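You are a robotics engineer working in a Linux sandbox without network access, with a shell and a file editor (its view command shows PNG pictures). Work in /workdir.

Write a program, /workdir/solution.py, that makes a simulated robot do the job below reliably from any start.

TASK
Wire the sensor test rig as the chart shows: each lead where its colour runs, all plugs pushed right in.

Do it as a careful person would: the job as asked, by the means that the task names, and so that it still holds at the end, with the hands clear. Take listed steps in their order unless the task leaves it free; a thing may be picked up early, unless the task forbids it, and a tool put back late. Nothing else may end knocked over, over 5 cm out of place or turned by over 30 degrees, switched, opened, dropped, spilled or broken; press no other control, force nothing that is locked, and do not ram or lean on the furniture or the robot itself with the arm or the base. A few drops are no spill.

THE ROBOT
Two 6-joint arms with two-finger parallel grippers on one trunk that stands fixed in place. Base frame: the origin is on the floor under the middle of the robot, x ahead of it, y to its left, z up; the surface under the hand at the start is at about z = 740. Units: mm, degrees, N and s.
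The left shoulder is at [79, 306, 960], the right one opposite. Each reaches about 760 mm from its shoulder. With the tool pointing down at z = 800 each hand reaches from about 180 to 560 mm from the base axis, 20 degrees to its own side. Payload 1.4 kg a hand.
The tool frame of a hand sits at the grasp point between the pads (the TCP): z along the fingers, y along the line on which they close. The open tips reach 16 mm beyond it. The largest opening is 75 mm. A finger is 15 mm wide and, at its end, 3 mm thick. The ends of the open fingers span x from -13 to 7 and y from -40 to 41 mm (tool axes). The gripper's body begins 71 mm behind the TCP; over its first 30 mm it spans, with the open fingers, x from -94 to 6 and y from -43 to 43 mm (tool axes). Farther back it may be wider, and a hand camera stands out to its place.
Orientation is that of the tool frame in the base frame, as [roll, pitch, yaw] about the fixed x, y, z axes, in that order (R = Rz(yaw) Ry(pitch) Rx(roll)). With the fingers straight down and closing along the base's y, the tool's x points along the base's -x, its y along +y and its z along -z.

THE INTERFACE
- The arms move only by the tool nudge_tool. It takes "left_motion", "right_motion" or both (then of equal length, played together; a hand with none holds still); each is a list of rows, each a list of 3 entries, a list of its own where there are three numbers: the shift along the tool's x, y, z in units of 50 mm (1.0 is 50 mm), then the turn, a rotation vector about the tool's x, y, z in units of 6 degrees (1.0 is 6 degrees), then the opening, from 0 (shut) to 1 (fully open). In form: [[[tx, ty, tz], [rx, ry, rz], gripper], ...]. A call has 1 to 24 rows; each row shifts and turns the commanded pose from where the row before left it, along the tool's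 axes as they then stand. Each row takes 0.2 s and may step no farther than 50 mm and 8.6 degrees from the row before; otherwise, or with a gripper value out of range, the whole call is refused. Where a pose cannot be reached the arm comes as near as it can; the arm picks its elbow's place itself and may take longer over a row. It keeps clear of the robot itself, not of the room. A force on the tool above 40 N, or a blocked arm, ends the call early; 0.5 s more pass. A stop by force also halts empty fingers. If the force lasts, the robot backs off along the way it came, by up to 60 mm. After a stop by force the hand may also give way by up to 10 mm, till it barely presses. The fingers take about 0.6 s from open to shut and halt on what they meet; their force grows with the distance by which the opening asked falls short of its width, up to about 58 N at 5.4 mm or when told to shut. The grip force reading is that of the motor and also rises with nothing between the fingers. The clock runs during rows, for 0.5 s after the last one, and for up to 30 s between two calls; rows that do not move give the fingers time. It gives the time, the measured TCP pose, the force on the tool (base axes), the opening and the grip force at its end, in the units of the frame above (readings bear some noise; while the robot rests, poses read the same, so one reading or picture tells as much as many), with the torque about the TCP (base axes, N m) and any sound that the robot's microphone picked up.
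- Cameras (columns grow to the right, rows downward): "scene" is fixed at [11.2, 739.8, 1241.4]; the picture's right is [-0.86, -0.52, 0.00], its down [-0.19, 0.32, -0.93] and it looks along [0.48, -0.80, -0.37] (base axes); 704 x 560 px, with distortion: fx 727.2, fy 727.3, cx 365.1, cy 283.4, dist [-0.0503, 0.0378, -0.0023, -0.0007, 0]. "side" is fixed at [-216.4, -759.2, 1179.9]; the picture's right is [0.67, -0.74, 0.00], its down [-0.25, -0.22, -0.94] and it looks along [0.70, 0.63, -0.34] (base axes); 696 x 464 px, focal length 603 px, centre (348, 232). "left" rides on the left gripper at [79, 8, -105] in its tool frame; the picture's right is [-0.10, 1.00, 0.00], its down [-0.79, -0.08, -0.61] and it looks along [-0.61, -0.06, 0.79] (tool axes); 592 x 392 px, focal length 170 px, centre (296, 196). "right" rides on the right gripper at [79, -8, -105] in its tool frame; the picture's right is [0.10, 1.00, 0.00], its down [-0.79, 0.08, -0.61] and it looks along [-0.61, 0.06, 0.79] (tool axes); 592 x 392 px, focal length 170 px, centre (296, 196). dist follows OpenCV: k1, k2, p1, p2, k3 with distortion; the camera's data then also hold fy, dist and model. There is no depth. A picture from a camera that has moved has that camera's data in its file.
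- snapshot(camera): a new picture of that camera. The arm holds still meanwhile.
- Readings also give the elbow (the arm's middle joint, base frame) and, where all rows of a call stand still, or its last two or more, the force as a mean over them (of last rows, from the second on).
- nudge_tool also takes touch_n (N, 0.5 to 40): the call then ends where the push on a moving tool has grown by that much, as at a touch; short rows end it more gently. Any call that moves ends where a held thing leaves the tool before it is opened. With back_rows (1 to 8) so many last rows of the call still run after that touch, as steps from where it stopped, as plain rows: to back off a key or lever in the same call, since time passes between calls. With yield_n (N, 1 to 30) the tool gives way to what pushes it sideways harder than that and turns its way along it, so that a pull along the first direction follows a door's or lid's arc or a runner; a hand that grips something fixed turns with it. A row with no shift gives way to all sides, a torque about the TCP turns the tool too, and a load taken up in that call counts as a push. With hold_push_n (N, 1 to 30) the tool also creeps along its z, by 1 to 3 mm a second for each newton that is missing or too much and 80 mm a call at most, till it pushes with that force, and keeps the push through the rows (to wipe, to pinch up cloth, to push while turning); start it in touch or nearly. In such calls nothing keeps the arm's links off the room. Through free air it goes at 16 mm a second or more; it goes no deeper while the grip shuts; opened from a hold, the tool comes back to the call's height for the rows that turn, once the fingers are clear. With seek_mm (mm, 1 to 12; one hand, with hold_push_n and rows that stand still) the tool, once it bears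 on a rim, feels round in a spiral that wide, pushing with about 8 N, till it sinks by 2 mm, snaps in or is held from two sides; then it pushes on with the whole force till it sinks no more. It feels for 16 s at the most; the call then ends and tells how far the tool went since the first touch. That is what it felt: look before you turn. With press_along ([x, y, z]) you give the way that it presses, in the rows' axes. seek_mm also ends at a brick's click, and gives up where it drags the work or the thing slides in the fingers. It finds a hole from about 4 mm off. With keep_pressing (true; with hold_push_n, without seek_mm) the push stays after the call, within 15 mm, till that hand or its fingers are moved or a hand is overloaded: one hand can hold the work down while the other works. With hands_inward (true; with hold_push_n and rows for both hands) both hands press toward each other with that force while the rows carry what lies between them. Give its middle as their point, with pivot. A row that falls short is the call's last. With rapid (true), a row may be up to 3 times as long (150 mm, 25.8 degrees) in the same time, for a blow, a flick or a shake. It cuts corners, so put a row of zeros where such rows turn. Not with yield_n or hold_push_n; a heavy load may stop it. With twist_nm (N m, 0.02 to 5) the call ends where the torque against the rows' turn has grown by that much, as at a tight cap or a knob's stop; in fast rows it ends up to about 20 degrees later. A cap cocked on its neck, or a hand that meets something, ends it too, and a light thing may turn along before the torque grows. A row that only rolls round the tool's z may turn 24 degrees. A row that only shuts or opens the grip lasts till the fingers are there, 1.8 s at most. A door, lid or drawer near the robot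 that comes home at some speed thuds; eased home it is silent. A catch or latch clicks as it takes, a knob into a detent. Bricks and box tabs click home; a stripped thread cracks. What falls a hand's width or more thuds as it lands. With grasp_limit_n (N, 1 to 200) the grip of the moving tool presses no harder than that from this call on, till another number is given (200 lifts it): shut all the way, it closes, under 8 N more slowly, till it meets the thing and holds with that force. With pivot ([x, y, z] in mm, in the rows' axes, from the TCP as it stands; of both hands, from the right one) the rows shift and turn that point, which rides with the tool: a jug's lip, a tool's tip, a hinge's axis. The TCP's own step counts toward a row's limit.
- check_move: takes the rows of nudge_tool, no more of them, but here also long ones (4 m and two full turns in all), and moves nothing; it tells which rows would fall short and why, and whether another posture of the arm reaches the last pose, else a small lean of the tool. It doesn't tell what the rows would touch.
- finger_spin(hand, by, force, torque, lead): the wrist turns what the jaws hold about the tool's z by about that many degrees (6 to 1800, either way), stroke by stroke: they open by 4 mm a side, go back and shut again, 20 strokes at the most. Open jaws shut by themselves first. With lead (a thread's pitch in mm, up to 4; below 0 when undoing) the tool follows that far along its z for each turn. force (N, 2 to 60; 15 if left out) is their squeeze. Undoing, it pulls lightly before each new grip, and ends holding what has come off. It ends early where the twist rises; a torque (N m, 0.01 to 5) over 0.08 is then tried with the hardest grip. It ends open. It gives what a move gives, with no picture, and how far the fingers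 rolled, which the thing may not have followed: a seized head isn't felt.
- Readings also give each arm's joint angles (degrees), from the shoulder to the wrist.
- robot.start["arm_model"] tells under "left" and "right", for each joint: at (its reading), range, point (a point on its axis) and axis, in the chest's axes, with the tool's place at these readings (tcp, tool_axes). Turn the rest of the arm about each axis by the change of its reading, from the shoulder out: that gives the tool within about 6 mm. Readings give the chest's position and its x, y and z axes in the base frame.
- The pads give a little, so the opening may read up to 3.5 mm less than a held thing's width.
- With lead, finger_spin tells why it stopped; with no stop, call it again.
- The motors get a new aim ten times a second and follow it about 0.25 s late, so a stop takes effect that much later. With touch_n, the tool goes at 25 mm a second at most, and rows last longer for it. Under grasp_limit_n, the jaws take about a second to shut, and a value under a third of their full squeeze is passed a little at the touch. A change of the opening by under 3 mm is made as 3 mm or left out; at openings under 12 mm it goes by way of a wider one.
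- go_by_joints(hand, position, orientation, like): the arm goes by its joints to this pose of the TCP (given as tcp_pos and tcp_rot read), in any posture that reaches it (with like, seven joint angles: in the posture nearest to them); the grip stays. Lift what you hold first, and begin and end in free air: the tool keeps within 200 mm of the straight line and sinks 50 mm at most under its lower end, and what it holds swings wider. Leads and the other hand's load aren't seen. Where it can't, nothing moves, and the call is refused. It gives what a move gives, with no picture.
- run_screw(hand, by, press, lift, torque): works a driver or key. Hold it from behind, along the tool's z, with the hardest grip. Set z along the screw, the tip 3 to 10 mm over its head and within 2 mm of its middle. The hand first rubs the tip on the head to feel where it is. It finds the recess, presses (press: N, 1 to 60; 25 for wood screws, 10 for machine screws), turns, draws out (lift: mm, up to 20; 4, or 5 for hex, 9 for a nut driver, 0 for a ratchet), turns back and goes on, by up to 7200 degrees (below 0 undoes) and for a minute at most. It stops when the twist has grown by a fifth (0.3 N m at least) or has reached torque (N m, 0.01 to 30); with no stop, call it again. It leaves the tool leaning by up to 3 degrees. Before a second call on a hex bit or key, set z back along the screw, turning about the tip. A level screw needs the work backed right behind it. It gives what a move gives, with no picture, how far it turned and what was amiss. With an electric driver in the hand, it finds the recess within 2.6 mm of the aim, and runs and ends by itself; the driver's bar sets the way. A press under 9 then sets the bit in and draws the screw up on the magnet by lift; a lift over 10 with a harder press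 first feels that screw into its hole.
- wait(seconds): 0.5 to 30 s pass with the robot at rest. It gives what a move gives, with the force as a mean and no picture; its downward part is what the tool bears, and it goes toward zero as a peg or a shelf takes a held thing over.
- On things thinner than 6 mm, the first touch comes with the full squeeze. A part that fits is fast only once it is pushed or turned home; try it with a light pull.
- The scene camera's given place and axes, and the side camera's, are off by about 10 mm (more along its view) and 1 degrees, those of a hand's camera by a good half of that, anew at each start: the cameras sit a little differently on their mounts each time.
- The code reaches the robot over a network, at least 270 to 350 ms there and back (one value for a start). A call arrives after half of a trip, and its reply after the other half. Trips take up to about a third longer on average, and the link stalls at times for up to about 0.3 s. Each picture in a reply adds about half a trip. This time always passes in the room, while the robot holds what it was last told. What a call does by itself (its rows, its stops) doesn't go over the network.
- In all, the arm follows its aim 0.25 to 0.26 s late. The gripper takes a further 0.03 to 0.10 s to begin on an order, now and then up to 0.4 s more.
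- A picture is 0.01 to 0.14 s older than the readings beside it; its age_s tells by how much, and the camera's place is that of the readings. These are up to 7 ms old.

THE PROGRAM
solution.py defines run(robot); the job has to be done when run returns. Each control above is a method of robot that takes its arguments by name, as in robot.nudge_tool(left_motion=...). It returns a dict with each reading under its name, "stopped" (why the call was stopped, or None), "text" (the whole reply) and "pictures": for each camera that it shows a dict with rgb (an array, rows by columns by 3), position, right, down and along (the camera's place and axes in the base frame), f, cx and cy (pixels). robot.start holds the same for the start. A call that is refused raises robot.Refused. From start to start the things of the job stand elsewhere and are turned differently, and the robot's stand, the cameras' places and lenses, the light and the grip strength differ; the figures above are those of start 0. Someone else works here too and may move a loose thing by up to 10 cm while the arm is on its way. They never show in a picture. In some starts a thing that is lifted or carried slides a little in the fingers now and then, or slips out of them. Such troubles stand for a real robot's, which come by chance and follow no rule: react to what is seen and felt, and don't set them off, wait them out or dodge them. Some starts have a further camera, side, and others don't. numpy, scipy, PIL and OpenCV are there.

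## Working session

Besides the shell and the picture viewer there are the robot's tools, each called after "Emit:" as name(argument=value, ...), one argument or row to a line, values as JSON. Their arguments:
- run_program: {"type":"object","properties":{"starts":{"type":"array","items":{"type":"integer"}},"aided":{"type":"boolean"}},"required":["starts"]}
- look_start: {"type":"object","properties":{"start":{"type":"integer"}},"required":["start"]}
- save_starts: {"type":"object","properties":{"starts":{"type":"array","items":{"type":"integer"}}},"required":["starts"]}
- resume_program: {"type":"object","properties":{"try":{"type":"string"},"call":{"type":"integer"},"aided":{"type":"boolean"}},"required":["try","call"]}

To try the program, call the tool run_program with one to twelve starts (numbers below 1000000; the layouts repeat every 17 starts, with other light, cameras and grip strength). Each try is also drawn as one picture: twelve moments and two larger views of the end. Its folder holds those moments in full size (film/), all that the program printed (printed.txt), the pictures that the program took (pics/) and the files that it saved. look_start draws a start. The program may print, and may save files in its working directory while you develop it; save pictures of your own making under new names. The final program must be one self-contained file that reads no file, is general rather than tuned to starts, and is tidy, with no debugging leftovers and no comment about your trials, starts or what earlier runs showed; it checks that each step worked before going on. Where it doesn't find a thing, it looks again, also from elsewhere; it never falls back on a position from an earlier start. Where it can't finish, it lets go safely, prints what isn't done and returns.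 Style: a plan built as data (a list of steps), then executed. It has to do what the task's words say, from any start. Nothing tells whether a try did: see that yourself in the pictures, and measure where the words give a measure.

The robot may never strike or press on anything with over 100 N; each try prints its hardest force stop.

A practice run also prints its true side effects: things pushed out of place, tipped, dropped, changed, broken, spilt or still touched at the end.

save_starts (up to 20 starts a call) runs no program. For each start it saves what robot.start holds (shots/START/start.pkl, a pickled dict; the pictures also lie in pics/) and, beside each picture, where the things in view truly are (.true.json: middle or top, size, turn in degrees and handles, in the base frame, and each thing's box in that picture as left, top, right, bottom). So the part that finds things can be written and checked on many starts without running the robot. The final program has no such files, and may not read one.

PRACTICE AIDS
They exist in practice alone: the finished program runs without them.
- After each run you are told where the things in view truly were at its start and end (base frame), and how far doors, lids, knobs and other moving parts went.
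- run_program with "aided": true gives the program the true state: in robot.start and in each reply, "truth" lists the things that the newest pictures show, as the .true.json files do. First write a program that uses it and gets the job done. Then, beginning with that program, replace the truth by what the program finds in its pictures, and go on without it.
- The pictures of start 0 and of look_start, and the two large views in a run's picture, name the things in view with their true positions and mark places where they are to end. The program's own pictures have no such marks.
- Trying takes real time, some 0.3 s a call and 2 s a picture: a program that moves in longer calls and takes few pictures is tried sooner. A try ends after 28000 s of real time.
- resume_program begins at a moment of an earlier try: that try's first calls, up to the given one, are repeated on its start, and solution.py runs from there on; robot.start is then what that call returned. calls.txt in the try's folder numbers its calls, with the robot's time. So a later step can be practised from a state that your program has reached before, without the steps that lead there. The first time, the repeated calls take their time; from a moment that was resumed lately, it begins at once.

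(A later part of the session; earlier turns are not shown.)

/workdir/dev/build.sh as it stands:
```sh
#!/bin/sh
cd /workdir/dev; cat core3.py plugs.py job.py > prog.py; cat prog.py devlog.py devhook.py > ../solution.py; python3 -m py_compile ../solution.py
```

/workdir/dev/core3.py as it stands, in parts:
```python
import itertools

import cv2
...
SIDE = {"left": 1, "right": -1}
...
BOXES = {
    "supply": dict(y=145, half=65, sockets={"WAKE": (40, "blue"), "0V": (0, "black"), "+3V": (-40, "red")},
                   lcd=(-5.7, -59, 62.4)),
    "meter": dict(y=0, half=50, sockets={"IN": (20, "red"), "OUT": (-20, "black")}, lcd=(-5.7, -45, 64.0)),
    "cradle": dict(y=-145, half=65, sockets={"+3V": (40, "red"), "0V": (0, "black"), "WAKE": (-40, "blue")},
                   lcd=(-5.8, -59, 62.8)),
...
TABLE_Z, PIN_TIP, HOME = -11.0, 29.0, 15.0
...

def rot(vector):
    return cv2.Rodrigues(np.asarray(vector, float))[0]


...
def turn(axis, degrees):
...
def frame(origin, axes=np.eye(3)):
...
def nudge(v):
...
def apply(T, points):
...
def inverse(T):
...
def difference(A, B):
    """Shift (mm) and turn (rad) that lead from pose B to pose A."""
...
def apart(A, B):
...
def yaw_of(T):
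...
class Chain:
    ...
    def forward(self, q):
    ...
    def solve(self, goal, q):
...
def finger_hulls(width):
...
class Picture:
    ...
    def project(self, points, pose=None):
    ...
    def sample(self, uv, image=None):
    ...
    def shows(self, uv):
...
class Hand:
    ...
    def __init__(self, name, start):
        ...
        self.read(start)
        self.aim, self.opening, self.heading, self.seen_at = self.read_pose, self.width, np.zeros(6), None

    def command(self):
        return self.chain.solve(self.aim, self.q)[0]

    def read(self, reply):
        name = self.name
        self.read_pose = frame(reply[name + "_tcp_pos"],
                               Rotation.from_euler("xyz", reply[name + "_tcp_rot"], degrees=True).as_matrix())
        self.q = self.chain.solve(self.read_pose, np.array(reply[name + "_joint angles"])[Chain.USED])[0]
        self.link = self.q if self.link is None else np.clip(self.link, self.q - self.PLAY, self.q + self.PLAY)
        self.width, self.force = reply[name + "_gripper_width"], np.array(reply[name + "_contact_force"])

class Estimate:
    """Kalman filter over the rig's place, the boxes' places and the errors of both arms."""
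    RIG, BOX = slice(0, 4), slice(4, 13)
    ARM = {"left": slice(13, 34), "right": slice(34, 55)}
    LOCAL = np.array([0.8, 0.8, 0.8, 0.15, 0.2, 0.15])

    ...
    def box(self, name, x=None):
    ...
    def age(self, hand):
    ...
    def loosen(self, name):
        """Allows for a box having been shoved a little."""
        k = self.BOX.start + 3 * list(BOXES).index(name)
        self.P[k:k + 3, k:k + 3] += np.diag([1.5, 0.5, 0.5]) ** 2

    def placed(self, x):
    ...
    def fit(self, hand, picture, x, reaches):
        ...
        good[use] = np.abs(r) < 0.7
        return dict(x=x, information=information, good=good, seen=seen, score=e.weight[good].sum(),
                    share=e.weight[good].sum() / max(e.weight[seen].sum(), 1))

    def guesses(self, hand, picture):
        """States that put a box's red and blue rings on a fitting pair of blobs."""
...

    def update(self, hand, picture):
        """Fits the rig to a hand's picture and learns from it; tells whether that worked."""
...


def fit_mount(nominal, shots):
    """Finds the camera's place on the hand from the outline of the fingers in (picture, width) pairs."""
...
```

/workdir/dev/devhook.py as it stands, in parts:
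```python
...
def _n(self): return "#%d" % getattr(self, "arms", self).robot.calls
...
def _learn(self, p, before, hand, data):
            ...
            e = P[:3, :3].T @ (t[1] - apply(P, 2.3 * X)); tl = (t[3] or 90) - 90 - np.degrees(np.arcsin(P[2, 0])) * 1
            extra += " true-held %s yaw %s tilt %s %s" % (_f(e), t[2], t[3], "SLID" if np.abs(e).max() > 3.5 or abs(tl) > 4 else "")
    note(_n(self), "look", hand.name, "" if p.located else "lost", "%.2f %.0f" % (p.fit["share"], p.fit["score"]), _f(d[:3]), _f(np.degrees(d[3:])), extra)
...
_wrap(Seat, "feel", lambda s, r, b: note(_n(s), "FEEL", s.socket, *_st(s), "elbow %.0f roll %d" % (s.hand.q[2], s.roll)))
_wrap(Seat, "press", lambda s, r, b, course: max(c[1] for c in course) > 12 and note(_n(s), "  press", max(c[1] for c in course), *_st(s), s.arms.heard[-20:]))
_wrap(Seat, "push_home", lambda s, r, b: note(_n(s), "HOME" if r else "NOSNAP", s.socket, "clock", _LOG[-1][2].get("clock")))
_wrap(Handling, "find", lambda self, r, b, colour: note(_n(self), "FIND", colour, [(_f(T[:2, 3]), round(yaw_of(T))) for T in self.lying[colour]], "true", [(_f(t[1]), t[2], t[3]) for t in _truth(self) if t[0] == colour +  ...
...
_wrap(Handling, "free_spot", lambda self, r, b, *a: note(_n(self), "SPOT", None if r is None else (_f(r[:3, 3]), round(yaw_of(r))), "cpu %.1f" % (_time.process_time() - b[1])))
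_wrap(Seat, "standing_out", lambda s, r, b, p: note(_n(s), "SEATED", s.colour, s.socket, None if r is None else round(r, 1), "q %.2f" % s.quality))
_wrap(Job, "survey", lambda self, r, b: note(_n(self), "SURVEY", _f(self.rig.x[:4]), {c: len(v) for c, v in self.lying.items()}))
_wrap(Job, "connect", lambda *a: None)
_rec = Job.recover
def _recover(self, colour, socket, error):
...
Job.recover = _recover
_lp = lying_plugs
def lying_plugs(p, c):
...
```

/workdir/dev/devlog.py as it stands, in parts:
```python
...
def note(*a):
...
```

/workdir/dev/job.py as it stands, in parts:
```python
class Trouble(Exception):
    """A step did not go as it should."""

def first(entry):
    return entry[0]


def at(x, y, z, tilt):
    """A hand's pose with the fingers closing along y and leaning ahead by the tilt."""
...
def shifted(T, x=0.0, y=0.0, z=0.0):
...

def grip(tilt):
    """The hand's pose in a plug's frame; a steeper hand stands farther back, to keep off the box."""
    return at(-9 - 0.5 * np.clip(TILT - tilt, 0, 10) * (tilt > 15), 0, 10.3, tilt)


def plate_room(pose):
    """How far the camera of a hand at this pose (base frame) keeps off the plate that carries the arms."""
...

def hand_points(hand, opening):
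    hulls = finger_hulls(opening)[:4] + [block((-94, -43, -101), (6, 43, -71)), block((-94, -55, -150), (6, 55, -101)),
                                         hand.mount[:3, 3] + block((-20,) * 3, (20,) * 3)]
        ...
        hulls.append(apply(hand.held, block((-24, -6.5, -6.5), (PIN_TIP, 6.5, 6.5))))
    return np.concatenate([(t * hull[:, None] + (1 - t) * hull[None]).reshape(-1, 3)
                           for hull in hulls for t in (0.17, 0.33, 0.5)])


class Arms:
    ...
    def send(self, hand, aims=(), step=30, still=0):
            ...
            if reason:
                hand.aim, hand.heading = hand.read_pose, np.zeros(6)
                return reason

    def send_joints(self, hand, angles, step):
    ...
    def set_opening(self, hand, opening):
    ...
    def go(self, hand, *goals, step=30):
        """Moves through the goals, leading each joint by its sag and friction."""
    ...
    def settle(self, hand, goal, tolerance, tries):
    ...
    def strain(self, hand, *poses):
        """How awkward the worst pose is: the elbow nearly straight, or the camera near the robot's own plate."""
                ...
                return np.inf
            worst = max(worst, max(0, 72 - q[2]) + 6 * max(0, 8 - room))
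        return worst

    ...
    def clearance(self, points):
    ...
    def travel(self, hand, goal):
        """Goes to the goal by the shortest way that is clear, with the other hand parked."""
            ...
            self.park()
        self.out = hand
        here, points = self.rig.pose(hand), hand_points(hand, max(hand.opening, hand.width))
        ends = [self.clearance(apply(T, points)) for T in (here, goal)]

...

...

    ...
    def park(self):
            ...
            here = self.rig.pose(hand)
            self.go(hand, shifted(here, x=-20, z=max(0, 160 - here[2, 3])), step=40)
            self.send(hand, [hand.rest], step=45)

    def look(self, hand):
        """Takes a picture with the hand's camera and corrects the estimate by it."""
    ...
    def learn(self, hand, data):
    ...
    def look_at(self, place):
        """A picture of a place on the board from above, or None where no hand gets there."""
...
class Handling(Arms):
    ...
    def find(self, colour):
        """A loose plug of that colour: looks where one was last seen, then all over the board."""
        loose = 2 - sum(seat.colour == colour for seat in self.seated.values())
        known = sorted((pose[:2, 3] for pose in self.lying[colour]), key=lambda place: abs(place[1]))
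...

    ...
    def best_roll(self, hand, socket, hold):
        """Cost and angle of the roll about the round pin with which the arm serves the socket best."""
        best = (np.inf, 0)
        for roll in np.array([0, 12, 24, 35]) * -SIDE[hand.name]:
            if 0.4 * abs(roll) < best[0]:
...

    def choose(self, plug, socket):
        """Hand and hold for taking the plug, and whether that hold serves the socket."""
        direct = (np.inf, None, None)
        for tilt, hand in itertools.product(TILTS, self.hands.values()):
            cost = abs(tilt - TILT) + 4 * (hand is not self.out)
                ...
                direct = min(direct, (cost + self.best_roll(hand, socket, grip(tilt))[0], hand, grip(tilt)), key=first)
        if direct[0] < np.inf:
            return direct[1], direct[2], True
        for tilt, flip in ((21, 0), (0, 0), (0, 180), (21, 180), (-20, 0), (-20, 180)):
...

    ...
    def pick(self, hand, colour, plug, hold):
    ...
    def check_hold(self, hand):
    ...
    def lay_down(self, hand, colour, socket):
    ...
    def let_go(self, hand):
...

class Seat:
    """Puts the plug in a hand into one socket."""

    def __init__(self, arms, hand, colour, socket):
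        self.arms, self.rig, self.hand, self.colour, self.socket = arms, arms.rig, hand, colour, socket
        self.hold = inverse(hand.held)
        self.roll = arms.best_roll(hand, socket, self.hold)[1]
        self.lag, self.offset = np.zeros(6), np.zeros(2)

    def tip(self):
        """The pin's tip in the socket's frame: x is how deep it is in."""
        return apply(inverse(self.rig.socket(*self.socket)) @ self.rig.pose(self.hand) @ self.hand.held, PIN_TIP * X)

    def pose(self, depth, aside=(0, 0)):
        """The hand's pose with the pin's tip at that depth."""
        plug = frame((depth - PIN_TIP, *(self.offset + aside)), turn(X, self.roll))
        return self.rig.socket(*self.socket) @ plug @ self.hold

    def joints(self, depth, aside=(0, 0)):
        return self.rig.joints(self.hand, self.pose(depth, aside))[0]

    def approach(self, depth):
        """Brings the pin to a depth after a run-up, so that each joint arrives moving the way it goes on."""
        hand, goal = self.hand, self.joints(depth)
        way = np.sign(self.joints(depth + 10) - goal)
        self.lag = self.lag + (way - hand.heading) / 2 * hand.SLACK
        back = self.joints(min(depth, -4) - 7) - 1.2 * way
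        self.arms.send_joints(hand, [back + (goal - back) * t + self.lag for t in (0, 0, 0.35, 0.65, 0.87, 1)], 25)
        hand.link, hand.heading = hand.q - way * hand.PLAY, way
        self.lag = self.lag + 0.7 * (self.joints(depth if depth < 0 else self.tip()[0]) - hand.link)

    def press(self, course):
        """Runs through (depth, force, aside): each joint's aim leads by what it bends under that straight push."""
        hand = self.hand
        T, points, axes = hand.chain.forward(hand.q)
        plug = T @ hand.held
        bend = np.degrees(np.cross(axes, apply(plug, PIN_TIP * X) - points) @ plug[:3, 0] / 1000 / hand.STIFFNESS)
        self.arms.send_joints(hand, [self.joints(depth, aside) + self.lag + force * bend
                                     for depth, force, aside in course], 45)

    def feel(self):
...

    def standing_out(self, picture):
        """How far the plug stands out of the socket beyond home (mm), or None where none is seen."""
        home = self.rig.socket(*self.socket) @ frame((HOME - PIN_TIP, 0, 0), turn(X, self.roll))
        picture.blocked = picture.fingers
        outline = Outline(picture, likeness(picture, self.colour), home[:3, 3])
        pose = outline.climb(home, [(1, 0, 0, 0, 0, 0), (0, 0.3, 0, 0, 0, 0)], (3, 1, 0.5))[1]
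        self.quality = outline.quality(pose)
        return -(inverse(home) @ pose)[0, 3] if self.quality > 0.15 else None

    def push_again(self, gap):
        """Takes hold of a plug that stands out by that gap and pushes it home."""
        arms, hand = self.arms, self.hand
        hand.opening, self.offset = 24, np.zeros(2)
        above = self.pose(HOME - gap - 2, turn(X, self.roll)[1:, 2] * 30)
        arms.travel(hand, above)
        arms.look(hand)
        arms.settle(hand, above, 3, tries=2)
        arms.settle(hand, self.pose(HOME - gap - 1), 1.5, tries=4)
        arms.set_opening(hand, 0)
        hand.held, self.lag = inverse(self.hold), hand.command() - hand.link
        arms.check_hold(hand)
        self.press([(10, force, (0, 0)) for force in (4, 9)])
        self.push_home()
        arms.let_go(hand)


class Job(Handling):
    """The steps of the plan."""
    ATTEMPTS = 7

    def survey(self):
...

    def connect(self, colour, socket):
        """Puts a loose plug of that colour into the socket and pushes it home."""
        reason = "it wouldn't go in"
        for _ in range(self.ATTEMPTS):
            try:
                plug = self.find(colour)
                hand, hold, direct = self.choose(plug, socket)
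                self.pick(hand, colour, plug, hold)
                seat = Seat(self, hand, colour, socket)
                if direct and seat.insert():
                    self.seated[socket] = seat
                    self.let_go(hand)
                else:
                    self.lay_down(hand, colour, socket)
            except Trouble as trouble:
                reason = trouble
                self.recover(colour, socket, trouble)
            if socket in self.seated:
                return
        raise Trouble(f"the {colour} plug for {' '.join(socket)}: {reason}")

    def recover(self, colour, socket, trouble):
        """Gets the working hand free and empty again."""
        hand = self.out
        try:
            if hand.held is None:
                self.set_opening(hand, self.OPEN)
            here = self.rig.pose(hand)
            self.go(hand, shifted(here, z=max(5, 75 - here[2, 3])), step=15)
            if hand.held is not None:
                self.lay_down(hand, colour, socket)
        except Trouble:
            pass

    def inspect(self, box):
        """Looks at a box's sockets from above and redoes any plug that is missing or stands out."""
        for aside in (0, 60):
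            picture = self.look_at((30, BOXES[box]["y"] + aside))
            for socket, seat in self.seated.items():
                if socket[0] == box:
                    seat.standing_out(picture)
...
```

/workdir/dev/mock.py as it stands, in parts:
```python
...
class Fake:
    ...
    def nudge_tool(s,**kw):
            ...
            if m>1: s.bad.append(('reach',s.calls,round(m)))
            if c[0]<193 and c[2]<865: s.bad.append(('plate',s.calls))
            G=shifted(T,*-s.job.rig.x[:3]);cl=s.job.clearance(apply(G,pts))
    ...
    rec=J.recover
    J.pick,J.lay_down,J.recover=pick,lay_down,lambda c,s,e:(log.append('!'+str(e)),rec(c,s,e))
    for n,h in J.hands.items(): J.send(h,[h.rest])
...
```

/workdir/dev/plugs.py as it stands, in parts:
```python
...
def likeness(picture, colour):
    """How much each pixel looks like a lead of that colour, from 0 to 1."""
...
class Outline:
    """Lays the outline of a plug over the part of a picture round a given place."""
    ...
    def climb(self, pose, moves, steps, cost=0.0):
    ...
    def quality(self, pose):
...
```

```bash
cd /workdir/dev; cat > c7.py <<'E'
from show import *
np.set_printoptions(suppress=True,precision=1)
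def rd(r,n): return frame(r[n+'_tcp_pos'],Rotation.from_euler('xyz',r[n+'_tcp_rot'],degrees=True).as_matrix())
for run,n in (('010_start3','right'),('010_start3','left'),('010_start5','left'),('010_start1','left'),('010_start1','right')):
    L=load(run);h=Hand(n,L[0][2]);aim=rd(L[0][2],n);last=None
    print(run,n)
    for i,(name,kw,r) in enumerate(L):
        rows=kw.get(n+'_motion')
        if not rows: continue
        for sh,sp,g in rows: aim=aim@frame(np.array(sh)*50,rot(np.radians(np.array(sp)*6)))
        h.read(r)
        if r['stopped']: aim=rd(r,n);last=(i,aim.copy())
        if apart(aim,h.rest)<1:
            d=difference(h.read_pose,aim);s=''
            if last:
                true=h.read_pose@inverse(aim)@last[1];e=difference(true,last[1]);s='  at stop %d: %s %s'%(last[0],e[:3],np.degrees(e[3:]))
            print('  ',i,d[:3],np.degrees(d[3:]),h.chain.solve(aim,h.q)[0]-h.q,s)
E
python3 c7.py
```

```text
010_start3 right
   2 [ 0.4 -0.7  1.2] [-0.3  0.6  0.2] [-0.3 -0.5  0.8 -0.7 -0.5  0.1] 
   8 [-0.4  0.  -3.9] [-0.2  0.7 -0.3] [-0.3 -0.3 -0.5  0.4 -0.7 -0.4] 
   167 [-35.    7.6 -12. ] [ 0.1 -3.1 -4.2] [  4.1  10.3 -10.7   3.1   1.6  -0.8]   at stop 153: [22.  -3.8 -2.7] [ 0.1 -3.1 -4.2]
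   257 [-35.    9.3 -13.2] [-0.  -2.6 -4.3] [  3.5  10.2 -10.8   3.1   1.   -1.3]   at stop 153: [20.9 -2.5 -6.1] [-0.  -2.6 -4.3]
010_start3 left
   1 [-0.7  3.2 -0.9] [ 0.5  0.6 -0.3] [ 0.3 -0.5  0.3 -0.2 -0.5  0.8] 
   58 [-2.3  0.6 -0.2] [0.2 0.2 0.1] [ 0.2  0.3 -0.2 -0.2 -0.2  0.2] 
   251 [-5.4 -2.1 -7. ] [ 0.8 -1.5  1.7] [ 0.1  3.1 -4.4  3.3 -0.5 -1.5]   at stop 186: [ 5.8  4.8 -6.4] [ 0.8 -1.5  1.7]
010_start5 left
   1 [ 0.9 -0.7  4.3] [ 0.7 -0.4  0. ] [-0.5  0.6  0.4 -0.2 -0.6 -0.4] 
   59 [ 0.3 -1.5 -3.6] [0.2 0.  0.3] [-0.5  0.3 -1.1  1.  -0.4 -0.7] 
   258 [-2.1 -4.  -9.1] [-0.1 -4.3  0.9] [ 1.   4.3 -6.4  5.8  2.3 -0.9]   at stop 169: [17.5 -3.9 -5.8] [-0.1 -4.3  0.9]
010_start1 left
   1 [ 0.6 -0.3 -0.2] [0.2 0.7 0.1] [-0.5 -0.5  0.5 -0.4 -0.7 -0.4] 
   38 [-0.5 -1.9 -0.6] [ 0.3 -0.2  0.4] [-0.5  0.7 -0.7  0.6 -0.4 -0.8] 
   197 [-0.1 -0.9 -1. ] [0.5 0.1 0.1] [-0.5  0.3 -0.5  0.4 -0.6 -0.4] 
010_start1 right
   2 [-1.2 -2.8  1. ] [-0.1  0.6 -0.1] [ 0.4 -0.6  0.8 -0.8 -0.3  0.4] 
   8 [ 3.6 -1.6  1.4] [-0.5 -0.2 -0.3] [-0.4 -0.4  0.6  0.4 -0.6 -0.5] 
   147 [-1.4  1.1 -1.5] [-0.1  0.  -0.4] [-0.1  0.5 -0.8  0.4 -0.3 -0.5] 
   207 [ 0.1 -0.1 -5.1] [ 0.   0.8 -0.5] [-0.3 -0.6 -0.6  0.6 -0.7 -0.6] 
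```

```bash
cd /workdir/dev; cp job.py job_v2.py; cp core3.py core3_v2.py; python3 - <<'E'
import re
s=open('core3.py').read()
s=s.replace("import itertools\n","import copy\nimport itertools\n")
s=s.replace('''        self.aim, self.opening, self.heading, self.seen_at = self.read_pose, self.width, np.zeros(6), None

    def command(self):
        return self.chain.solve(self.aim, self.q)[0]
''','''        self.aim, self.opening, self.heading, self.seen_at = self.read_pose, self.width, np.zeros(6), None
        self.jolted = False

    def command(self):
        return self.chain.solve(self.aim, self.q)[0]

    def regain(self):
        """A stop leaves the commanded pose unknown; in free air it leads the joints just by their friction."""
        if self.jolted:
            self.aim = self.chain.forward(self.q + 0.7 * self.heading * self.SLACK)[0]
            self.jolted = self.held is not None
''')
s=s.replace('''        """Allows for a box having been shoved a little."""
        k = self.BOX.start + 3 * list(BOXES).index(name)
        self.P[k:k + 3, k:k + 3] += np.diag([1.5, 0.5, 0.5]) ** 2
''','''        """Allows for a box and the board having been shoved a little."""
        own = np.r_[self.PLANE, self.BOX.start + 3 * list(BOXES).index(name) + np.arange(3)]
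        self.P[own, own] += np.array([0.7, 0.3, 0.06, 1.5, 0.5, 0.5]) ** 2
''')
s=s.replace("    RIG, BOX = slice(0, 4), slice(4, 13)\n","    RIG, BOX, PLANE = slice(0, 4), slice(4, 13), [0, 1, 3]\n")
old=s[s.index("        return dict(x=x, information=information, good=good"):s.index("    def guesses")]
s=s.replace(old,'''        shown, matched = (np.bincount(e.owner, e.weight * which) for which in (seen, good))
        return dict(x=x, information=information, score=matched.sum(), share=matched.sum() / max(shown.sum(), 1),
                    astray=((shown > 25) & (matched < 0.3 * shown)).any())

''')
old=s[s.index("    def update(self, hand, picture)"):s.index("def fit_mount")]
s=s.replace(old,'''    def seek_box(self, picture, name):
        """Where on the board the front of a box fits the picture best."""
        e, best = self.edges, (-np.inf, None)
        own = np.flatnonzero((e.owner == list(BOXES).index(name)) & (e.facing[:, 0] < 0))[::2]
        places = self.box(name)[:3, 3] + np.mgrid[-111:112:3, -111:112:3, :1].reshape(3, -1).T
        for yaw in range(-30, 31, 5):
            R = turn(Z, yaw)
            inner, outer = (picture.project((e.points + d * e.out)[own] @ R.T + places[:, None]) for d in (-2.5, 2.5))
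            rise = ((picture.sample(outer) - picture.sample(inner)) * e.step[own]).sum(-1) / (e.step[own] ** 2).sum(1)
            score = (np.clip(rise, -0.5, 0.5) * picture.shows(inner)) @ e.weight[own]
            best = max(best, (score.max(), frame(places[score.argmax()], R)), key=first)
        return best[1]

    def shifts(self, picture):
        """Estimates in which one box, or the board with all on it, has been moved to where the box shows."""
        for k, name in enumerate(BOXES):
            found = self.seek_box(picture, name)
            board = frame(self.x[:3], turn(Z, self.x[3])) @ found @ inverse(self.box(name))
            for own, pose in ((self.PLANE, board), (self.BOX.start + 3 * k + np.arange(3),
                                                    frame(-BOXES[name]["y"] * Y) @ found)):
                other = copy.copy(self)
                other.x, other.P = self.x.copy(), self.P.copy()
                other.x[own] = *pose[:2, 3], yaw_of(pose)
                other.P[own, own] += np.array([15, 15, 4]) ** 2
                yield other

    def update(self, hand, picture):
        """Fits the rig to a hand's picture and learns from it; tells whether that worked."""
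        self.age(hand)
        best = self.fit(hand, picture, self.x, (5, 3, 2, 2))
        if best["share"] < 0.55:
            for x in self.guesses(hand, picture):
                best = max(best, self.fit(hand, picture, x, (8, 6, 4, 3, 2)), key=lambda f: f["score"])
            best = self.fit(hand, picture, best["x"], (3, 2, 2))
        if best["share"] < 0.55 or best["astray"]:
            moved = max((other.fit(hand, picture, other.x, (8, 6, 4, 3, 2, 2)) for other in self.shifts(picture)),
                        key=lambda f: f["score"])
            if moved["share"] > 0.55 and moved["score"] > best["score"] + 12:
                best = moved
        picture.fit = best
        if best["share"] < 0.45 or best["score"] < 8:
            return False
        self.x, self.P = best["x"], np.linalg.inv(best["information"])
        picture.pose = self.pose(hand) @ hand.mount
        return True


''')
s=s.replace('''def rot(vector):''','''def first(entry):
    return entry[0]


def rot(vector):''')
open('core3.py','w').write(s)

s=open('job.py').read()
s=s.replace('''def first(entry):
    return entry[0]


''','')
s=s.replace('''def hand_points(hand, opening):
''','''def hull_points(hulls, fractions):
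    return np.concatenate([(t * hull[:, None] + (1 - t) * hull[None]).reshape(-1, 3) for hull in hulls for t in fractions])


def hand_points(hand, opening):
''')
s=s.replace('''    return np.concatenate([(t * hull[:, None] + (1 - t) * hull[None]).reshape(-1, 3)
                           for hull in hulls for t in (0.17, 0.33, 0.5)])
''','''    return hull_points(hulls, (0.17, 0.33, 0.5))
''')
s=s.replace("hand.aim, hand.heading = hand.read_pose, np.zeros(6)","hand.aim, hand.heading, hand.jolted = hand.read_pose, np.zeros(6), True")
s=s.replace("worst = max(worst, max(0, 72 - q[2]) + 6 * max(0, 8 - room))","worst = max(worst, 1.2 * max(0, 65 - q[2]) + 5 * max(0, 7 - room))")
s=s.replace('''        self.out = hand
        here, points =''','''        self.out = hand
        hand.regain()
        here, points =''')
s=s.replace('''            self.go(hand, shifted(here, x=-20, z=max(0, 160 - here[2, 3])), step=40)
''','''            self.go(hand, shifted(here, x=-20, z=max(0, 160 - here[2, 3])), step=40)
            hand.regain()
''')
s=s.replace("loose = 2 - sum(seat.colour == colour for seat in self.seated.values())","loose = 1 if any(seat.colour == colour for seat in self.seated.values()) else 2")
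old=s[s.index("        best = (np.inf, 0)\n        for roll in np.array"):s.index("    def choose")]
s=s.replace(old,'''        best, points = (np.inf, 0), hull_points(finger_hulls(12)[2:], np.linspace(0.04, 0.5, 13))
        for roll in np.array([0, 12, 24, 35]) * -SIDE[hand.name]:
            if 0.4 * abs(roll) < best[0]:
                poses = [self.rig.socket(*socket) @ frame((x, 0, 0), turn(X, roll)) @ hold for x in (-42, -14)]
                room = self.clearance(apply(poses[1], points))
                cost = 0.4 * abs(roll) + 5 * max(0, 5.5 - room) + 40 * max(0, 2 - room) + self.strain(hand, *poses)
                best = min(best, (cost, roll), key=first)
        return best

''')
s=s.replace("        direct = (np.inf, None, None)\n","        direct = (110, None, None)\n").replace("        if direct[0] < np.inf:\n","        if direct[1] is not None:\n")
old=s[s.index("class Seat:"):s.index("    def standing_out")]
s=s.replace(old,'''class Seat:
    """Puts the plug in a hand into one socket."""
    PLACES = np.mgrid[-6:6.1:0.5, -9:9.1:0.5].reshape(2, -1).T
    PUSHES = ((21, 0), (22, 2), (25, 3.5))

    def __init__(self, arms, hand, colour, socket):
        self.arms, self.rig, self.hand, self.colour, self.socket = arms, arms.rig, hand, colour, socket
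        self.hold = inverse(hand.held)
        self.roll = arms.best_roll(hand, socket, self.hold)[1]
        self.lag, self.offset, self.checked = np.zeros(6), np.zeros(2), False
        self.odds = (1 + ((self.PLACES / (1.3, 2.0)) ** 2).sum(1)) ** -1.5

    def tip(self):
        """The pin's tip in the socket's frame: x is how deep it is in."""
        return apply(inverse(self.rig.socket(*self.socket)) @ self.rig.pose(self.hand) @ self.hand.held, PIN_TIP * X)

    def pose(self, depth, aside=(0, 0), lean=(0, 0)):
        """The hand's pose with the pin's tip at that depth."""
        tip = nudge(np.r_[depth, self.offset + aside, 0, lean])
        return self.rig.socket(*self.socket) @ tip @ frame(-PIN_TIP * X, turn(X, self.roll)) @ self.hold

    def joints(self, *place):
        return self.rig.joints(self.hand, self.pose(*place))[0]

    def approach(self, depth):
        """Brings the pin to a depth after a run-up, so that each joint arrives moving the way it goes on."""
        hand, goal = self.hand, self.joints(depth)
        way = np.sign(self.joints(depth + 10) - goal)
        self.lag = self.lag + (way - hand.heading) / 2 * hand.SLACK
        back = self.joints(min(depth, -4) - 7) - 1.2 * way
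        self.arms.send_joints(hand, [back + (goal - back) * t + self.lag for t in (0, 0, 0.35, 0.65, 0.87, 1)], 25)
        hand.link, hand.heading = hand.q - way * hand.PLAY, way
        self.lag = self.lag + 0.7 * (self.joints(depth if depth < 0 else self.tip()[0]) - hand.link)

    def press(self, course):
        """Runs through (force, place): each joint's aim leads by what it bends under that straight push."""
        hand = self.hand
        T, points, axes = hand.chain.forward(hand.q)
        plug = T @ hand.held
        bend = np.degrees(np.cross(axes, apply(plug, PIN_TIP * X) - points) @ plug[:3, 0] / 1000 / hand.STIFFNESS)
        return self.arms.send_joints(hand, [self.joints(*place) + self.lag + force * bend
                                            for force, *place in course], 45)

    def line_up(self):
        """Brings the pin before the socket, looking from above it and again from close by."""
        arms, hand = self.arms, self.hand
        for _ in range(3):
            above = self.pose(-22, (0, 42))
            arms.travel(hand, above)
            arms.check_hold(hand)
            if arms.look(hand).located and apart(above, self.pose(-22, (0, 42))) < 8:
                hand.regain()
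                arms.go(hand, self.pose(-12), step=15)
                self.lag = hand.command() - hand.link
                self.approach(-6)
                if arms.look(hand).located and np.linalg.norm(self.tip() + 6 * X) < 12:
                    return self.approach(-6)
        raise Trouble("the socket isn't to be seen")

    def feel(self):
        """Rubs the pin on the socket in a small spiral and then leans on it; gives how deep it got."""
        spiral = [(3, 4, (2 + 0.4 * k) * circle(60 * k) * (1, 0.7)) for k in range(12)]
        self.press([(2, 3)] + spiral + [(force, 7) for force in (4, 6, 9, 9)])
        return self.tip()[0]

    def push_home(self, pushes):
        """Pushes and eases off, first straight and then rocking the plug, till it snaps in."""
        self.arms.heard, eased = "", 9
        for peak, rock in pushes:
            held = [(peak, 13, (0, 0), rock * circle(45 * k)) for k in range(9 if rock else 3)]
            stopped = self.press([(force, 13) for force in range(eased + 4, peak, 4)] + held
                                 + [(force, 13) for force in (*range(peak - 5, 0, -5), 0)])
            self.rig.loosen(self.socket[0])
            if stopped or "snap" in self.arms.heard:
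                break
            self.offset, eased = 0.4 * self.offset + 0.6 * self.tip()[1:], 0
        return "snap" in self.arms.heard

    def peck(self):
        """Tries the likeliest places for the hole, one after another; tells whether the plug went home."""
        depths = []
        for k in range(7):
            self.arms.check_hold(self.hand)
            self.offset = self.PLACES[self.odds.argmax()]
            self.approach(1)
            touched, depth = self.tip()[1:], self.feel()
            if depth > min(depths, default=3) + 3:
                return self.push_home(self.PUSHES)
            if k % 3 == 0 and self.push_home(self.PUSHES[:1]):
                return True
            self.odds *= 1 - 0.85 * np.exp(-((self.PLACES - touched) ** 2).sum(1) / 8)
            depths.append(depth)
            self.press([(0, 0), (0, -8), (0, -8)])
        return False

    def withdraw(self):
        for _ in range(4):
            if self.tip()[0] > -4:
                self.lag = self.hand.command() - self.hand.link
                self.press([(0, depth, self.tip()[1:] - self.offset) for depth in (0, -6, -12)])
        self.arms.go(self.hand, self.pose(-15, (0, 42)), step=12)

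    def insert(self):
        for _ in range(2):
            self.line_up()
            if self.peck():
                return True
            self.withdraw()
        return False

''')
old=s[s.index("    def standing_out"):s.index("class Job")]
s=s.replace(old,'''    def standing_out(self, picture):
        """How far the plug stands out of the socket beyond home (mm); infinite where none is seen."""
        home = self.rig.socket(*self.socket) @ frame((HOME - PIN_TIP, 0, 0), turn(X, self.roll))
        picture.blocked = picture.fingers
        outline = Outline(picture, likeness(picture, self.colour), home[:3, 3])
        pose = outline.climb(home, [(1, 0, 0, 0, 0, 0), (0, 0.3, 0, 0, 0, 0)], (3, 1, 0.5))[1]
        gap = -(inverse(home) @ pose)[0, 3]
        return gap if outline.quality(pose) > 0.15 and -5 < gap < 14 else np.inf

    def push_again(self, gap):
        """Takes hold of a plug that stands out by that gap and pushes it home."""
        arms, hand = self.arms, self.hand
        hand.opening, self.offset = 24, np.zeros(2)
        above = self.pose(HOME - gap - 2, turn(X, self.roll)[1:, 2] * 30)
        arms.travel(hand, above)
        arms.look(hand)
        arms.settle(hand, above, 3, tries=2)
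        arms.settle(hand, self.pose(HOME - gap - 1), 1.5, tries=4)
        arms.set_opening(hand, 0)
        hand.held, self.lag = inverse(self.hold), hand.command() - hand.link
        self.press([(4, 10), (9, 10)])
        self.push_home(self.PUSHES[:2])
        arms.let_go(hand)


''')
s=s.replace('''def grip(tilt):''','''def circle(degrees):
    return turn(Z, degrees)[:2, 0]


def grip(tilt):''')
old=s[s.index("    def connect("):]
s=s.replace(old,'''    def connect(self, colour, socket):
        """Puts a loose plug of that colour into the socket and pushes it home."""
        for _ in range(self.ATTEMPTS):
            if socket in self.seated:
                return
            plug = self.find(colour)
            try:
                hand, hold, direct = self.choose(plug, socket)
                self.pick(hand, colour, plug, hold)
                seat = Seat(self, hand, colour, socket)
                if direct and seat.insert():
                    self.seated[socket] = seat
                    self.let_go(hand)
                else:
                    self.lay_down(hand, colour, socket)
            except Trouble as trouble:
                print("trying again:", trouble)
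                self.recover(colour, socket)

    def recover(self, colour, socket):
        """Gets the working hand empty and into free air again."""
        hand = self.out
        for last in (False, False, True):
            try:
                if hand.held is None or last:
                    hand.held = None
                    self.set_opening(hand, self.OPEN)
                here = self.rig.pose(hand)
                self.go(hand, shifted(here, z=max(5, 75 - here[2, 3])), step=15)
                if hand.held is not None:
                    self.lay_down(hand, colour, socket)
                return
            except Trouble as trouble:
                print("trying again:", trouble)

    def inspect(self, box):
        """Looks at a box's plugs from above; pushes one that stands out, gives up the seat of one that fell out."""
        gaps = {seat: np.inf for socket, seat in self.seated.items() if socket[0] == box and not seat.checked}
        for aside in (0, 60, -60):
            if any(gap > self.GAP for gap in gaps.values()):
                picture = self.look_at(apply(self.rig.box(box), (30, aside, 0)))
                for seat in gaps if picture and picture.located else ():
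                    gaps[seat] = min(gaps[seat], seat.standing_out(picture))
        for seat, gap in gaps.items():
            seat.checked = gap <= self.GAP
        for seat, gap in sorted(gaps.items(), key=lambda entry: entry[1]):
            if gap == np.inf:
                self.find(seat.colour)
                del self.seated[seat.socket]
            elif not seat.checked:
                seat.push_again(gap)

    def report(self):
        for _, colour, socket in CONNECT:
            if socket not in self.seated:
                print(f"not done: the {colour} plug isn't in {' '.join(socket)}")
            elif not self.seated[socket].checked:
                print(f"not sure that the {colour} plug is right in {' '.join(socket)}")


LEADS = {
    "black": (("supply", "0V"), ("cradle", "0V")),
    "yellow": (("cradle", "+3V"), ("meter", "OUT")),
    "blue": (("cradle", "WAKE"), ("supply", "WAKE")),
    "red": (("supply", "+3V"), ("meter", "IN")),
}
CONNECT = [("connect", colour, socket) for colour, ends in LEADS.items() for socket in ends]
INSPECT = [("inspect", box) for box in BOXES]
# A step that finds its work done moves nothing, so the second round only mends what the first left open.
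PLAN = [("survey",)] + 2 * (CONNECT + INSPECT) + [("park",)]


def run(robot):
    job = Job(robot)
    for name, *arguments in PLAN:
        try:
            getattr(job, name)(*arguments)
        except Trouble as trouble:
            print(f"{name} failed:", trouble)
            if name == "survey":
                break
    job.report()
''')
s=s.replace("    ATTEMPTS = 7\n","    ATTEMPTS, GAP = 5, 2.5\n")
open('job.py','w').write(s)

s=open('devhook.py').read()
s=s.replace('''max(c[1] for c in course) > 12 and note(_n(s), "  press", max(c[1] for c in course)''','''max(c[0] for c in course) > 12 and note(_n(s), "  press", max(c[0] for c in course)''')
s=s.replace('lambda s, r, b: note(_n(s), "HOME"','lambda s, r, b, pushes: note(_n(s), "HOME"')
s=s.replace('None if r is None else round(r, 1), "q %.2f" % s.quality))','round(r, 1)))')
s=s[:s.index("_rec = Job.recover")]+'''_print = print
def print(*a, **k):
    _print(*a, **k)
    if "file" not in k: note("TROUBLE", "#%d" % (len(_LOG) - 1), *a)
_sh = Estimate.shifts
def _shifts(self, picture):
    note("#%d" % (len(_LOG) - 1), "SEEK"); return _sh(self, picture)
Estimate.shifts = _shifts
'''+s[s.index("_lp = lying_plugs"):]
s=s.replace('"SLID" if np.abs(e).max() > 3.5 or abs(tl) > 4','"SLID" if (np.abs(e) > (6.5, 3, 3)).any() or abs(tl) > 4')
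open('devhook.py','w').write(s)
s=open('mock.py').read()
s=s.replace("lambda c,s,e:(log.append('!'+str(e)),rec(c,s,e))","lambda c,s:(log.append('!'),rec(c,s))")
s=s.replace("if c[0]<193 and c[2]<865","if plate_room(T)<-1")
open('mock.py','w').write(s)
E
sh build.sh; time python3 mock.py 2>&1 | cut -c1-330
```

```text
0 blaL31/l-8/e107 r0/e99 blaR37/l8/e55 r0/e147 yelR31/l8/e111 r0/e140 yelR31/l0/e110 r0/e134 bluR31/l0/e104 r0/e140 bluR31/l0/e97 r0/e96 redL31/l0/e113 r0/e88 redL31/l0/e116 r-12/e76 | t 299 calls 134 cpu 3 []
1 blaL31/l-8/e104 r0/e94 blaR37/l8/e61 r0/e146 yelR31/l8/e108 r0/e140 yelR31/l0/e107 r0/e135 bluR31/l0/e101 r0/e138 bluR31/l0/e93 r0/e99 redL31/l0/e111 r0/e82 redL31/l0/e114 r-12/e70 | t 300 calls 134 cpu 3 []
2 blaL31/l-8/e119 r0/e128 blaL31/l0/e119 r-12/e71 yelR31/l8/e119 r0/e125 yelR31/l0/e119 r0/e109 bluR31/l0/e118 r0/e135 bluR37/l0/e123 r12/e68 redL31/l0/e119 r0/e122 redL31/l0/e118 r0/e105 | t 297 calls 134 cpu 3 []
3 blaL31/l-8/e105 r0/e123 blaL37/l0/e112 r0/e65 yelR31/l8/e104 r0/e105 yelR31/l0/e104 r0/e86 bluR31/l0/e105 r0/e118 bluR37/l0/e112 r24/e52 redL31/l0/e103 r0/e118 redL31/l0/e100 r0/e105 | t 298 calls 134 cpu 3 []
4 blaL31/l-8/e115 r0/e114 blaL37/l0/e122 r-24/e60 yelR31/l8/e117 r0/e135 yelR31/l0/e116 r0/e125 bluR31/l0/e112 r0/e140 bluR31/l0/e108 r0/e75 redL31/l0/e118 r0/e105 redL31/l0/e119 r0/e82 | t 297 calls 134 cpu 3 []
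5 blaL21/l-8/e122 r0/e128 blaL21/l0/e122 r0/e39 yelR21/l8/e122 r0/e129 yelR21/l0/e122 r0/e114 bluR21/l0/e121 r0/e139 bluR21/l0/e118 r0/e42 redL21/l0/e122 r0/e122 redL21/l0/e121 r0/e104 | t 298 calls 134 cpu 4 []
7 blaL21/l-8/e110 r0/e100 blaR21/l15/e63 r0/e143 yelR21/l8/e113 r0/e142 yelR21/l0/e112 r0/e136 bluR21/l0/e106 r0/e142 bluR21/l0/e99 r0/e98 redL21/l0/e116 r0/e89 redL21/l0/e119 r0/e56 | t 300 calls 134 cpu 5 []
8 blaL31/l-8/e87 r0/e95 blaL37/l0/e96 r-24/e34 yelR31/l8/e88 r0/e109 yelR31/l0/e88 r0/e98 bluR31/l0/e85 r0/e115 bluR37/l0/e89 r12/e66 redL31/l0/e89 r0/e86 redL31/l0/e89 r0/e62 | t 299 calls 134 cpu 3 []
9 blaL21/l-8/e116 r0/e112 blaR21/l15/e35 r0/e142 yelR21/l8/e118 r0/e139 yelR21/l0/e117 r0/e129 bluR21/l0/e113 r0/e143 bluR21/l0/e108 r0/e83 redL21/l0/e120 r0/e103 redL21/l0/e122 r0/e78 | t 300 calls 134 cpu 5 []
11 blaL31/l-8/e118 r0/e122 blaL37/l0/e125 r-12/e61 yelR31/l8/e119 r0/e130 yelR31/l0/e119 r0/e117 bluR31/l0/e116 r0/e138 bluR37/l0/e120 r0/e63 redL31/l0/e119 r0/e115 redL31/l0/e119 r0/e96 | t 297 calls 134 cpu 3 []
16 blaL31/l-8/e103 r0/e109 blaL37/l0/e111 r-24/e62 yelR31/l8/e104 r0/e120 yelR31/l0/e104 r0/e108 bluR31/l0/e101 r0/e127 bluR31/l0/e98 r12/e69 redL31/l0/e105 r0/e102 redL31/l0/e105 r0/e81 | t 299 calls 134 cpu 3 []
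55 blaL21/l-8/e125 r0/e131 blaL21/l0/e125 r0/e43 yelR21/l8/e125 r0/e131 yelR21/l0/e125 r0/e116 bluR21/l0/e124 r0/e142 bluR21/l0/e121 r0/e46 redL21/l0/e125 r0/e124 redL21/l0/e124 r0/e106 | t 298 calls 134 cpu 4 [('plate', 74), ('plate', 74), ('plate', 75), ('plate', 75)]
real	0m44.743s
user	0m44.677s
sys	0m0.096s
```

```bash
cd /workdir/dev; python3 - <<'E'
s=open('job.py').read()
s=s.replace("1.2 * max(0, 65 - q[2]) + 5 * max(0, 7 - room))","0.8 * max(0, 68 - q[2]) + 1.5 * max(0, 52 - q[2]) + 5 * max(0, 7 - room))")
s=s.replace("[0, 12, 24, 35]","[0, 6, 12, 24, 35]").replace("-9 - 0.5 * np.clip","-9 - 0.65 * np.clip")
open('job.py','w').write(s)
E
sh build.sh; python3 mock.py 3 5 8 9 55 2>&1 | cut -c1-330
cat > t2.py <<'E'
from show import *
import time
L=load('010_start5')
rig=Estimate()
def setup(i):
    kw,r=L[i][1],L[i][2];h=Hand(kw['hand'],L[0][2]);j=i
    while L[j][0]!='nudge_tool': j-=1
    h.read(L[j][2]);h.mount=kw['mount'];h.held=kw['held'];return h,r['pictures'][kw['hand']],kw
class A(Arms):
    def __init__(s): s.rig=Estimate();s.seated={}
a=A()
for i in range(len(L)):
    if L[i][0]!='snapshot' or 'hand' not in L[i][1]: continue
    h,d,kw=setup(i);a.seated=kw['seated']
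    if i==150 or i<150 and i%20<3: [a.rig.loosen(b) for b in ('supply',)]
    t=time.time();p=a.learn(h,d)
    if i>135 or time.time()-t>1.5: print(i,p.located,'%.2f %.0f'%(p.fit['share'],p.fit['score']),p.fit['astray'],a.rig.x[:13].round(1),'%.1f s'%(time.time()-t))
E
python3 -c "
import numpy as np;np.set_printoptions(suppress=True,linewidth=200)
exec(open('t2.py').read())"
```

```text
3 blaL31/l-8/e105 r0/e123 blaL31/l0/e105 r-6/e67 yelR31/l8/e104 r0/e105 yelR31/l0/e104 r0/e86 bluR31/l0/e105 r0/e118 bluR37/l0/e112 r24/e52 redL31/l0/e103 r0/e118 redL31/l0/e100 r0/e105 | t 298 calls 134 cpu 3 []
5 blaL21/l-8/e122 r0/e129 blaL21/l0/e122 r-6/e57 yelR21/l8/e123 r0/e129 yelR21/l0/e123 r0/e114 bluR21/l0/e121 r0/e139 bluR21/l0/e119 r6/e59 redL21/l0/e123 r0/e122 redL21/l0/e122 r0/e104 | t 298 calls 134 cpu 4 []
8 blaL31/l-8/e87 r0/e95 blaL37/l0/e96 r-35/e58 yelR31/l8/e88 r0/e109 yelR31/l0/e88 r0/e98 bluR31/l0/e85 r0/e115 bluR37/l0/e89 r12/e66 redL31/l0/e89 r0/e86 redL31/l0/e89 r-6/e70 | t 299 calls 134 cpu 3 []
9 blaL21/l-8/e116 r0/e112 blaR21/l15/e36 r0/e142 yelR21/l8/e118 r0/e140 yelR21/l0/e118 r0/e130 bluR21/l0/e114 r0/e143 bluR21/l0/e108 r0/e83 redL21/l0/e120 r0/e103 redL21/l0/e122 r0/e78 | t 300 calls 134 cpu 5 []
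55 blaL21/l-8/e125 r0/e131 blaL21/l0/e125 r-6/e60 yelR21/l8/e126 r0/e132 yelR21/l0/e126 r0/e116 bluR21/l0/e124 r0/e142 bluR21/l0/e122 r6/e62 redL21/l0/e126 r0/e124 redL21/l0/e125 r0/e106 | t 298 calls 134 cpu 4 [('plate', 59), ('plate', 59), ('plate', 60), ('plate', 60), ('plate', 74), ('plate', 74)]
138 True 0.83 71 False [415.6 -22.4 749.9   1.4  -0.3   0.3   0.1  -0.6   0.4   0.4  -0.1   0.7   0.2] 0.0 s
150 True 0.77 81 False [429.7 -20.6 749.8  -0.3   0.1   0.1  -0.   -0.6   0.4   0.3  -0.1   0.7   0.2] 1.8 s
152 True 0.64 18 False [429.6 -20.5 749.7  -0.3   0.2   0.2  -0.1  -0.5   0.4   0.3  -0.1   0.7   0.2] 0.0 s
158 True 0.75 32 False [429.8 -19.6 749.6  -0.2   0.3   0.2  -0.1  -0.4   0.5   0.3  -0.1   0.7   0.2] 0.0 s
160 True 0.87 104 False [430.6 -19.6 749.6  -0.1   0.1   0.4  -0.1  -0.4   0.3   0.4   0.    0.8   0.1] 0.0 s
163 True 0.85 93 False [431.  -19.6 749.6   0.    0.1   0.4  -0.1  -0.3   0.4   0.4   0.    0.8  -0. ] 0.0 s
195 True 0.74 22 False [430.5 -19.1 749.3   0.    0.2   0.3  -0.1  -0.3   0.3   0.4   0.1   0.8  -0. ] 0.0 s
197 True 0.71 13 False [427.3 -17.8 749.4   0.4   0.3   0.3  -0.1  -0.2   0.3   0.4   0.1   0.8  -0. ] 0.0 s
206 True 0.71 13 False [426.7 -18.  749.4   0.4   0.3   0.3  -0.1  -0.2   0.3   0.4   0.2   0.8  -0. ] 0.0 s
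208 True 0.88 95 False [426.7 -18.4 749.4   0.5   0.3   0.2   0.   -0.1   0.3   0.4   0.1   0.9  -0.1] 0.0 s
211 True 0.83 65 False [427.  -18.5 749.3   0.5   0.3   0.2   0.   -0.1   0.3   0.4   0.2   1.   -0.2] 0.0 s
250 True 0.84 94 False [427.3 -18.3 749.4   0.6   0.3   0.    0.1   0.6   0.6   0.3   0.2   0.9  -0.3] 0.0 s
252 True 0.72 25 False [427.3 -18.3 749.4   0.5   0.3   0.    0.1   0.6   0.6   0.3   0.2   0.9  -0.3] 0.0 s
254 True 0.77 61 False [427.4 -17.7 749.7   0.5   0.4   0.    0.1   0.7   0.7   0.3   0.3   1.   -0.4] 0.0 s
256 True 0.91 114 False [427.6 -17.9 749.6   0.6   0.5   0.    0.1   0.9   0.8   0.2   0.3   1.   -0.5] 0.0 s
260 True 0.72 49 False [426.9 -18.4 749.4   0.4   0.5   0.    0.1   0.8   0.9   0.2   0.2   1.2  -0.5] 0.0 s
262 True 0.81 102 False [426.6 -18.6 749.6   0.4   0.6  -0.    0.1   0.9   1.    0.2   0.1   1.1  -0.5] 0.0 s
```

```bash
cd /workdir/dev; cat > summ.py <<'E'
import sys,glob,re,pickle,numpy as np
for d in sorted(glob.glob('../runs/%s_*'%sys.argv[1]),key=lambda p:int(p.split('start')[-1])):
    if len(sys.argv)>2 and d.split('start')[-1] not in sys.argv[2:]: continue
    try: N=open(d+'/notes.txt').read().split('\n')
    except Exception as e: print(d,e);continue
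    out=[];ev=[];gaps=[]
    for l in N:
        w=l.split()
        if len(w)<2: continue
        if w[1]=='CHOOSE': out.append('| %s%s%s'%(w[2][0].upper(),w[4],'' if w[5]=='True' else 'relay'))
        elif w[1]=='FEEL': m=re.search(r'\[([-\d.]+) ',l);out.append('f%.0f'%float(m.group(1))+('r'+w[-1] if w[-1]!='0' else ''))
        elif w[1]=='press' and w[2]!='21': out.append('p'+w[2])
        elif w[1]=='NOSNAP': out.append('NO')
        elif w[1]=='SPOT': out.append('LAY')
        elif w[1]=='SEATED': gaps.append(w[-1].replace('.0',''))
        elif w[1]=='SEEK': out.append('seek'+w[0])
        elif 'SLID' in l: ev.append(w[0]+' SLID'+l.split('true-held')[1].replace(' SLID',''))
        elif ' lost ' in l: out.append('lost'+w[0])
        elif re.search('TROUBLE|BIG|!!!|stopped|hook|Traceback|Error',l): ev.append(l.strip()[:150])
    print('==',d.split('start')[-1],'L%d'%(int(d.split('start')[-1])%17),' '.join(out),' gaps',' '.join(gaps))
    for e in ev[:7]: print('     ',e)
E
sh build.sh
```

```text
(no output)
```

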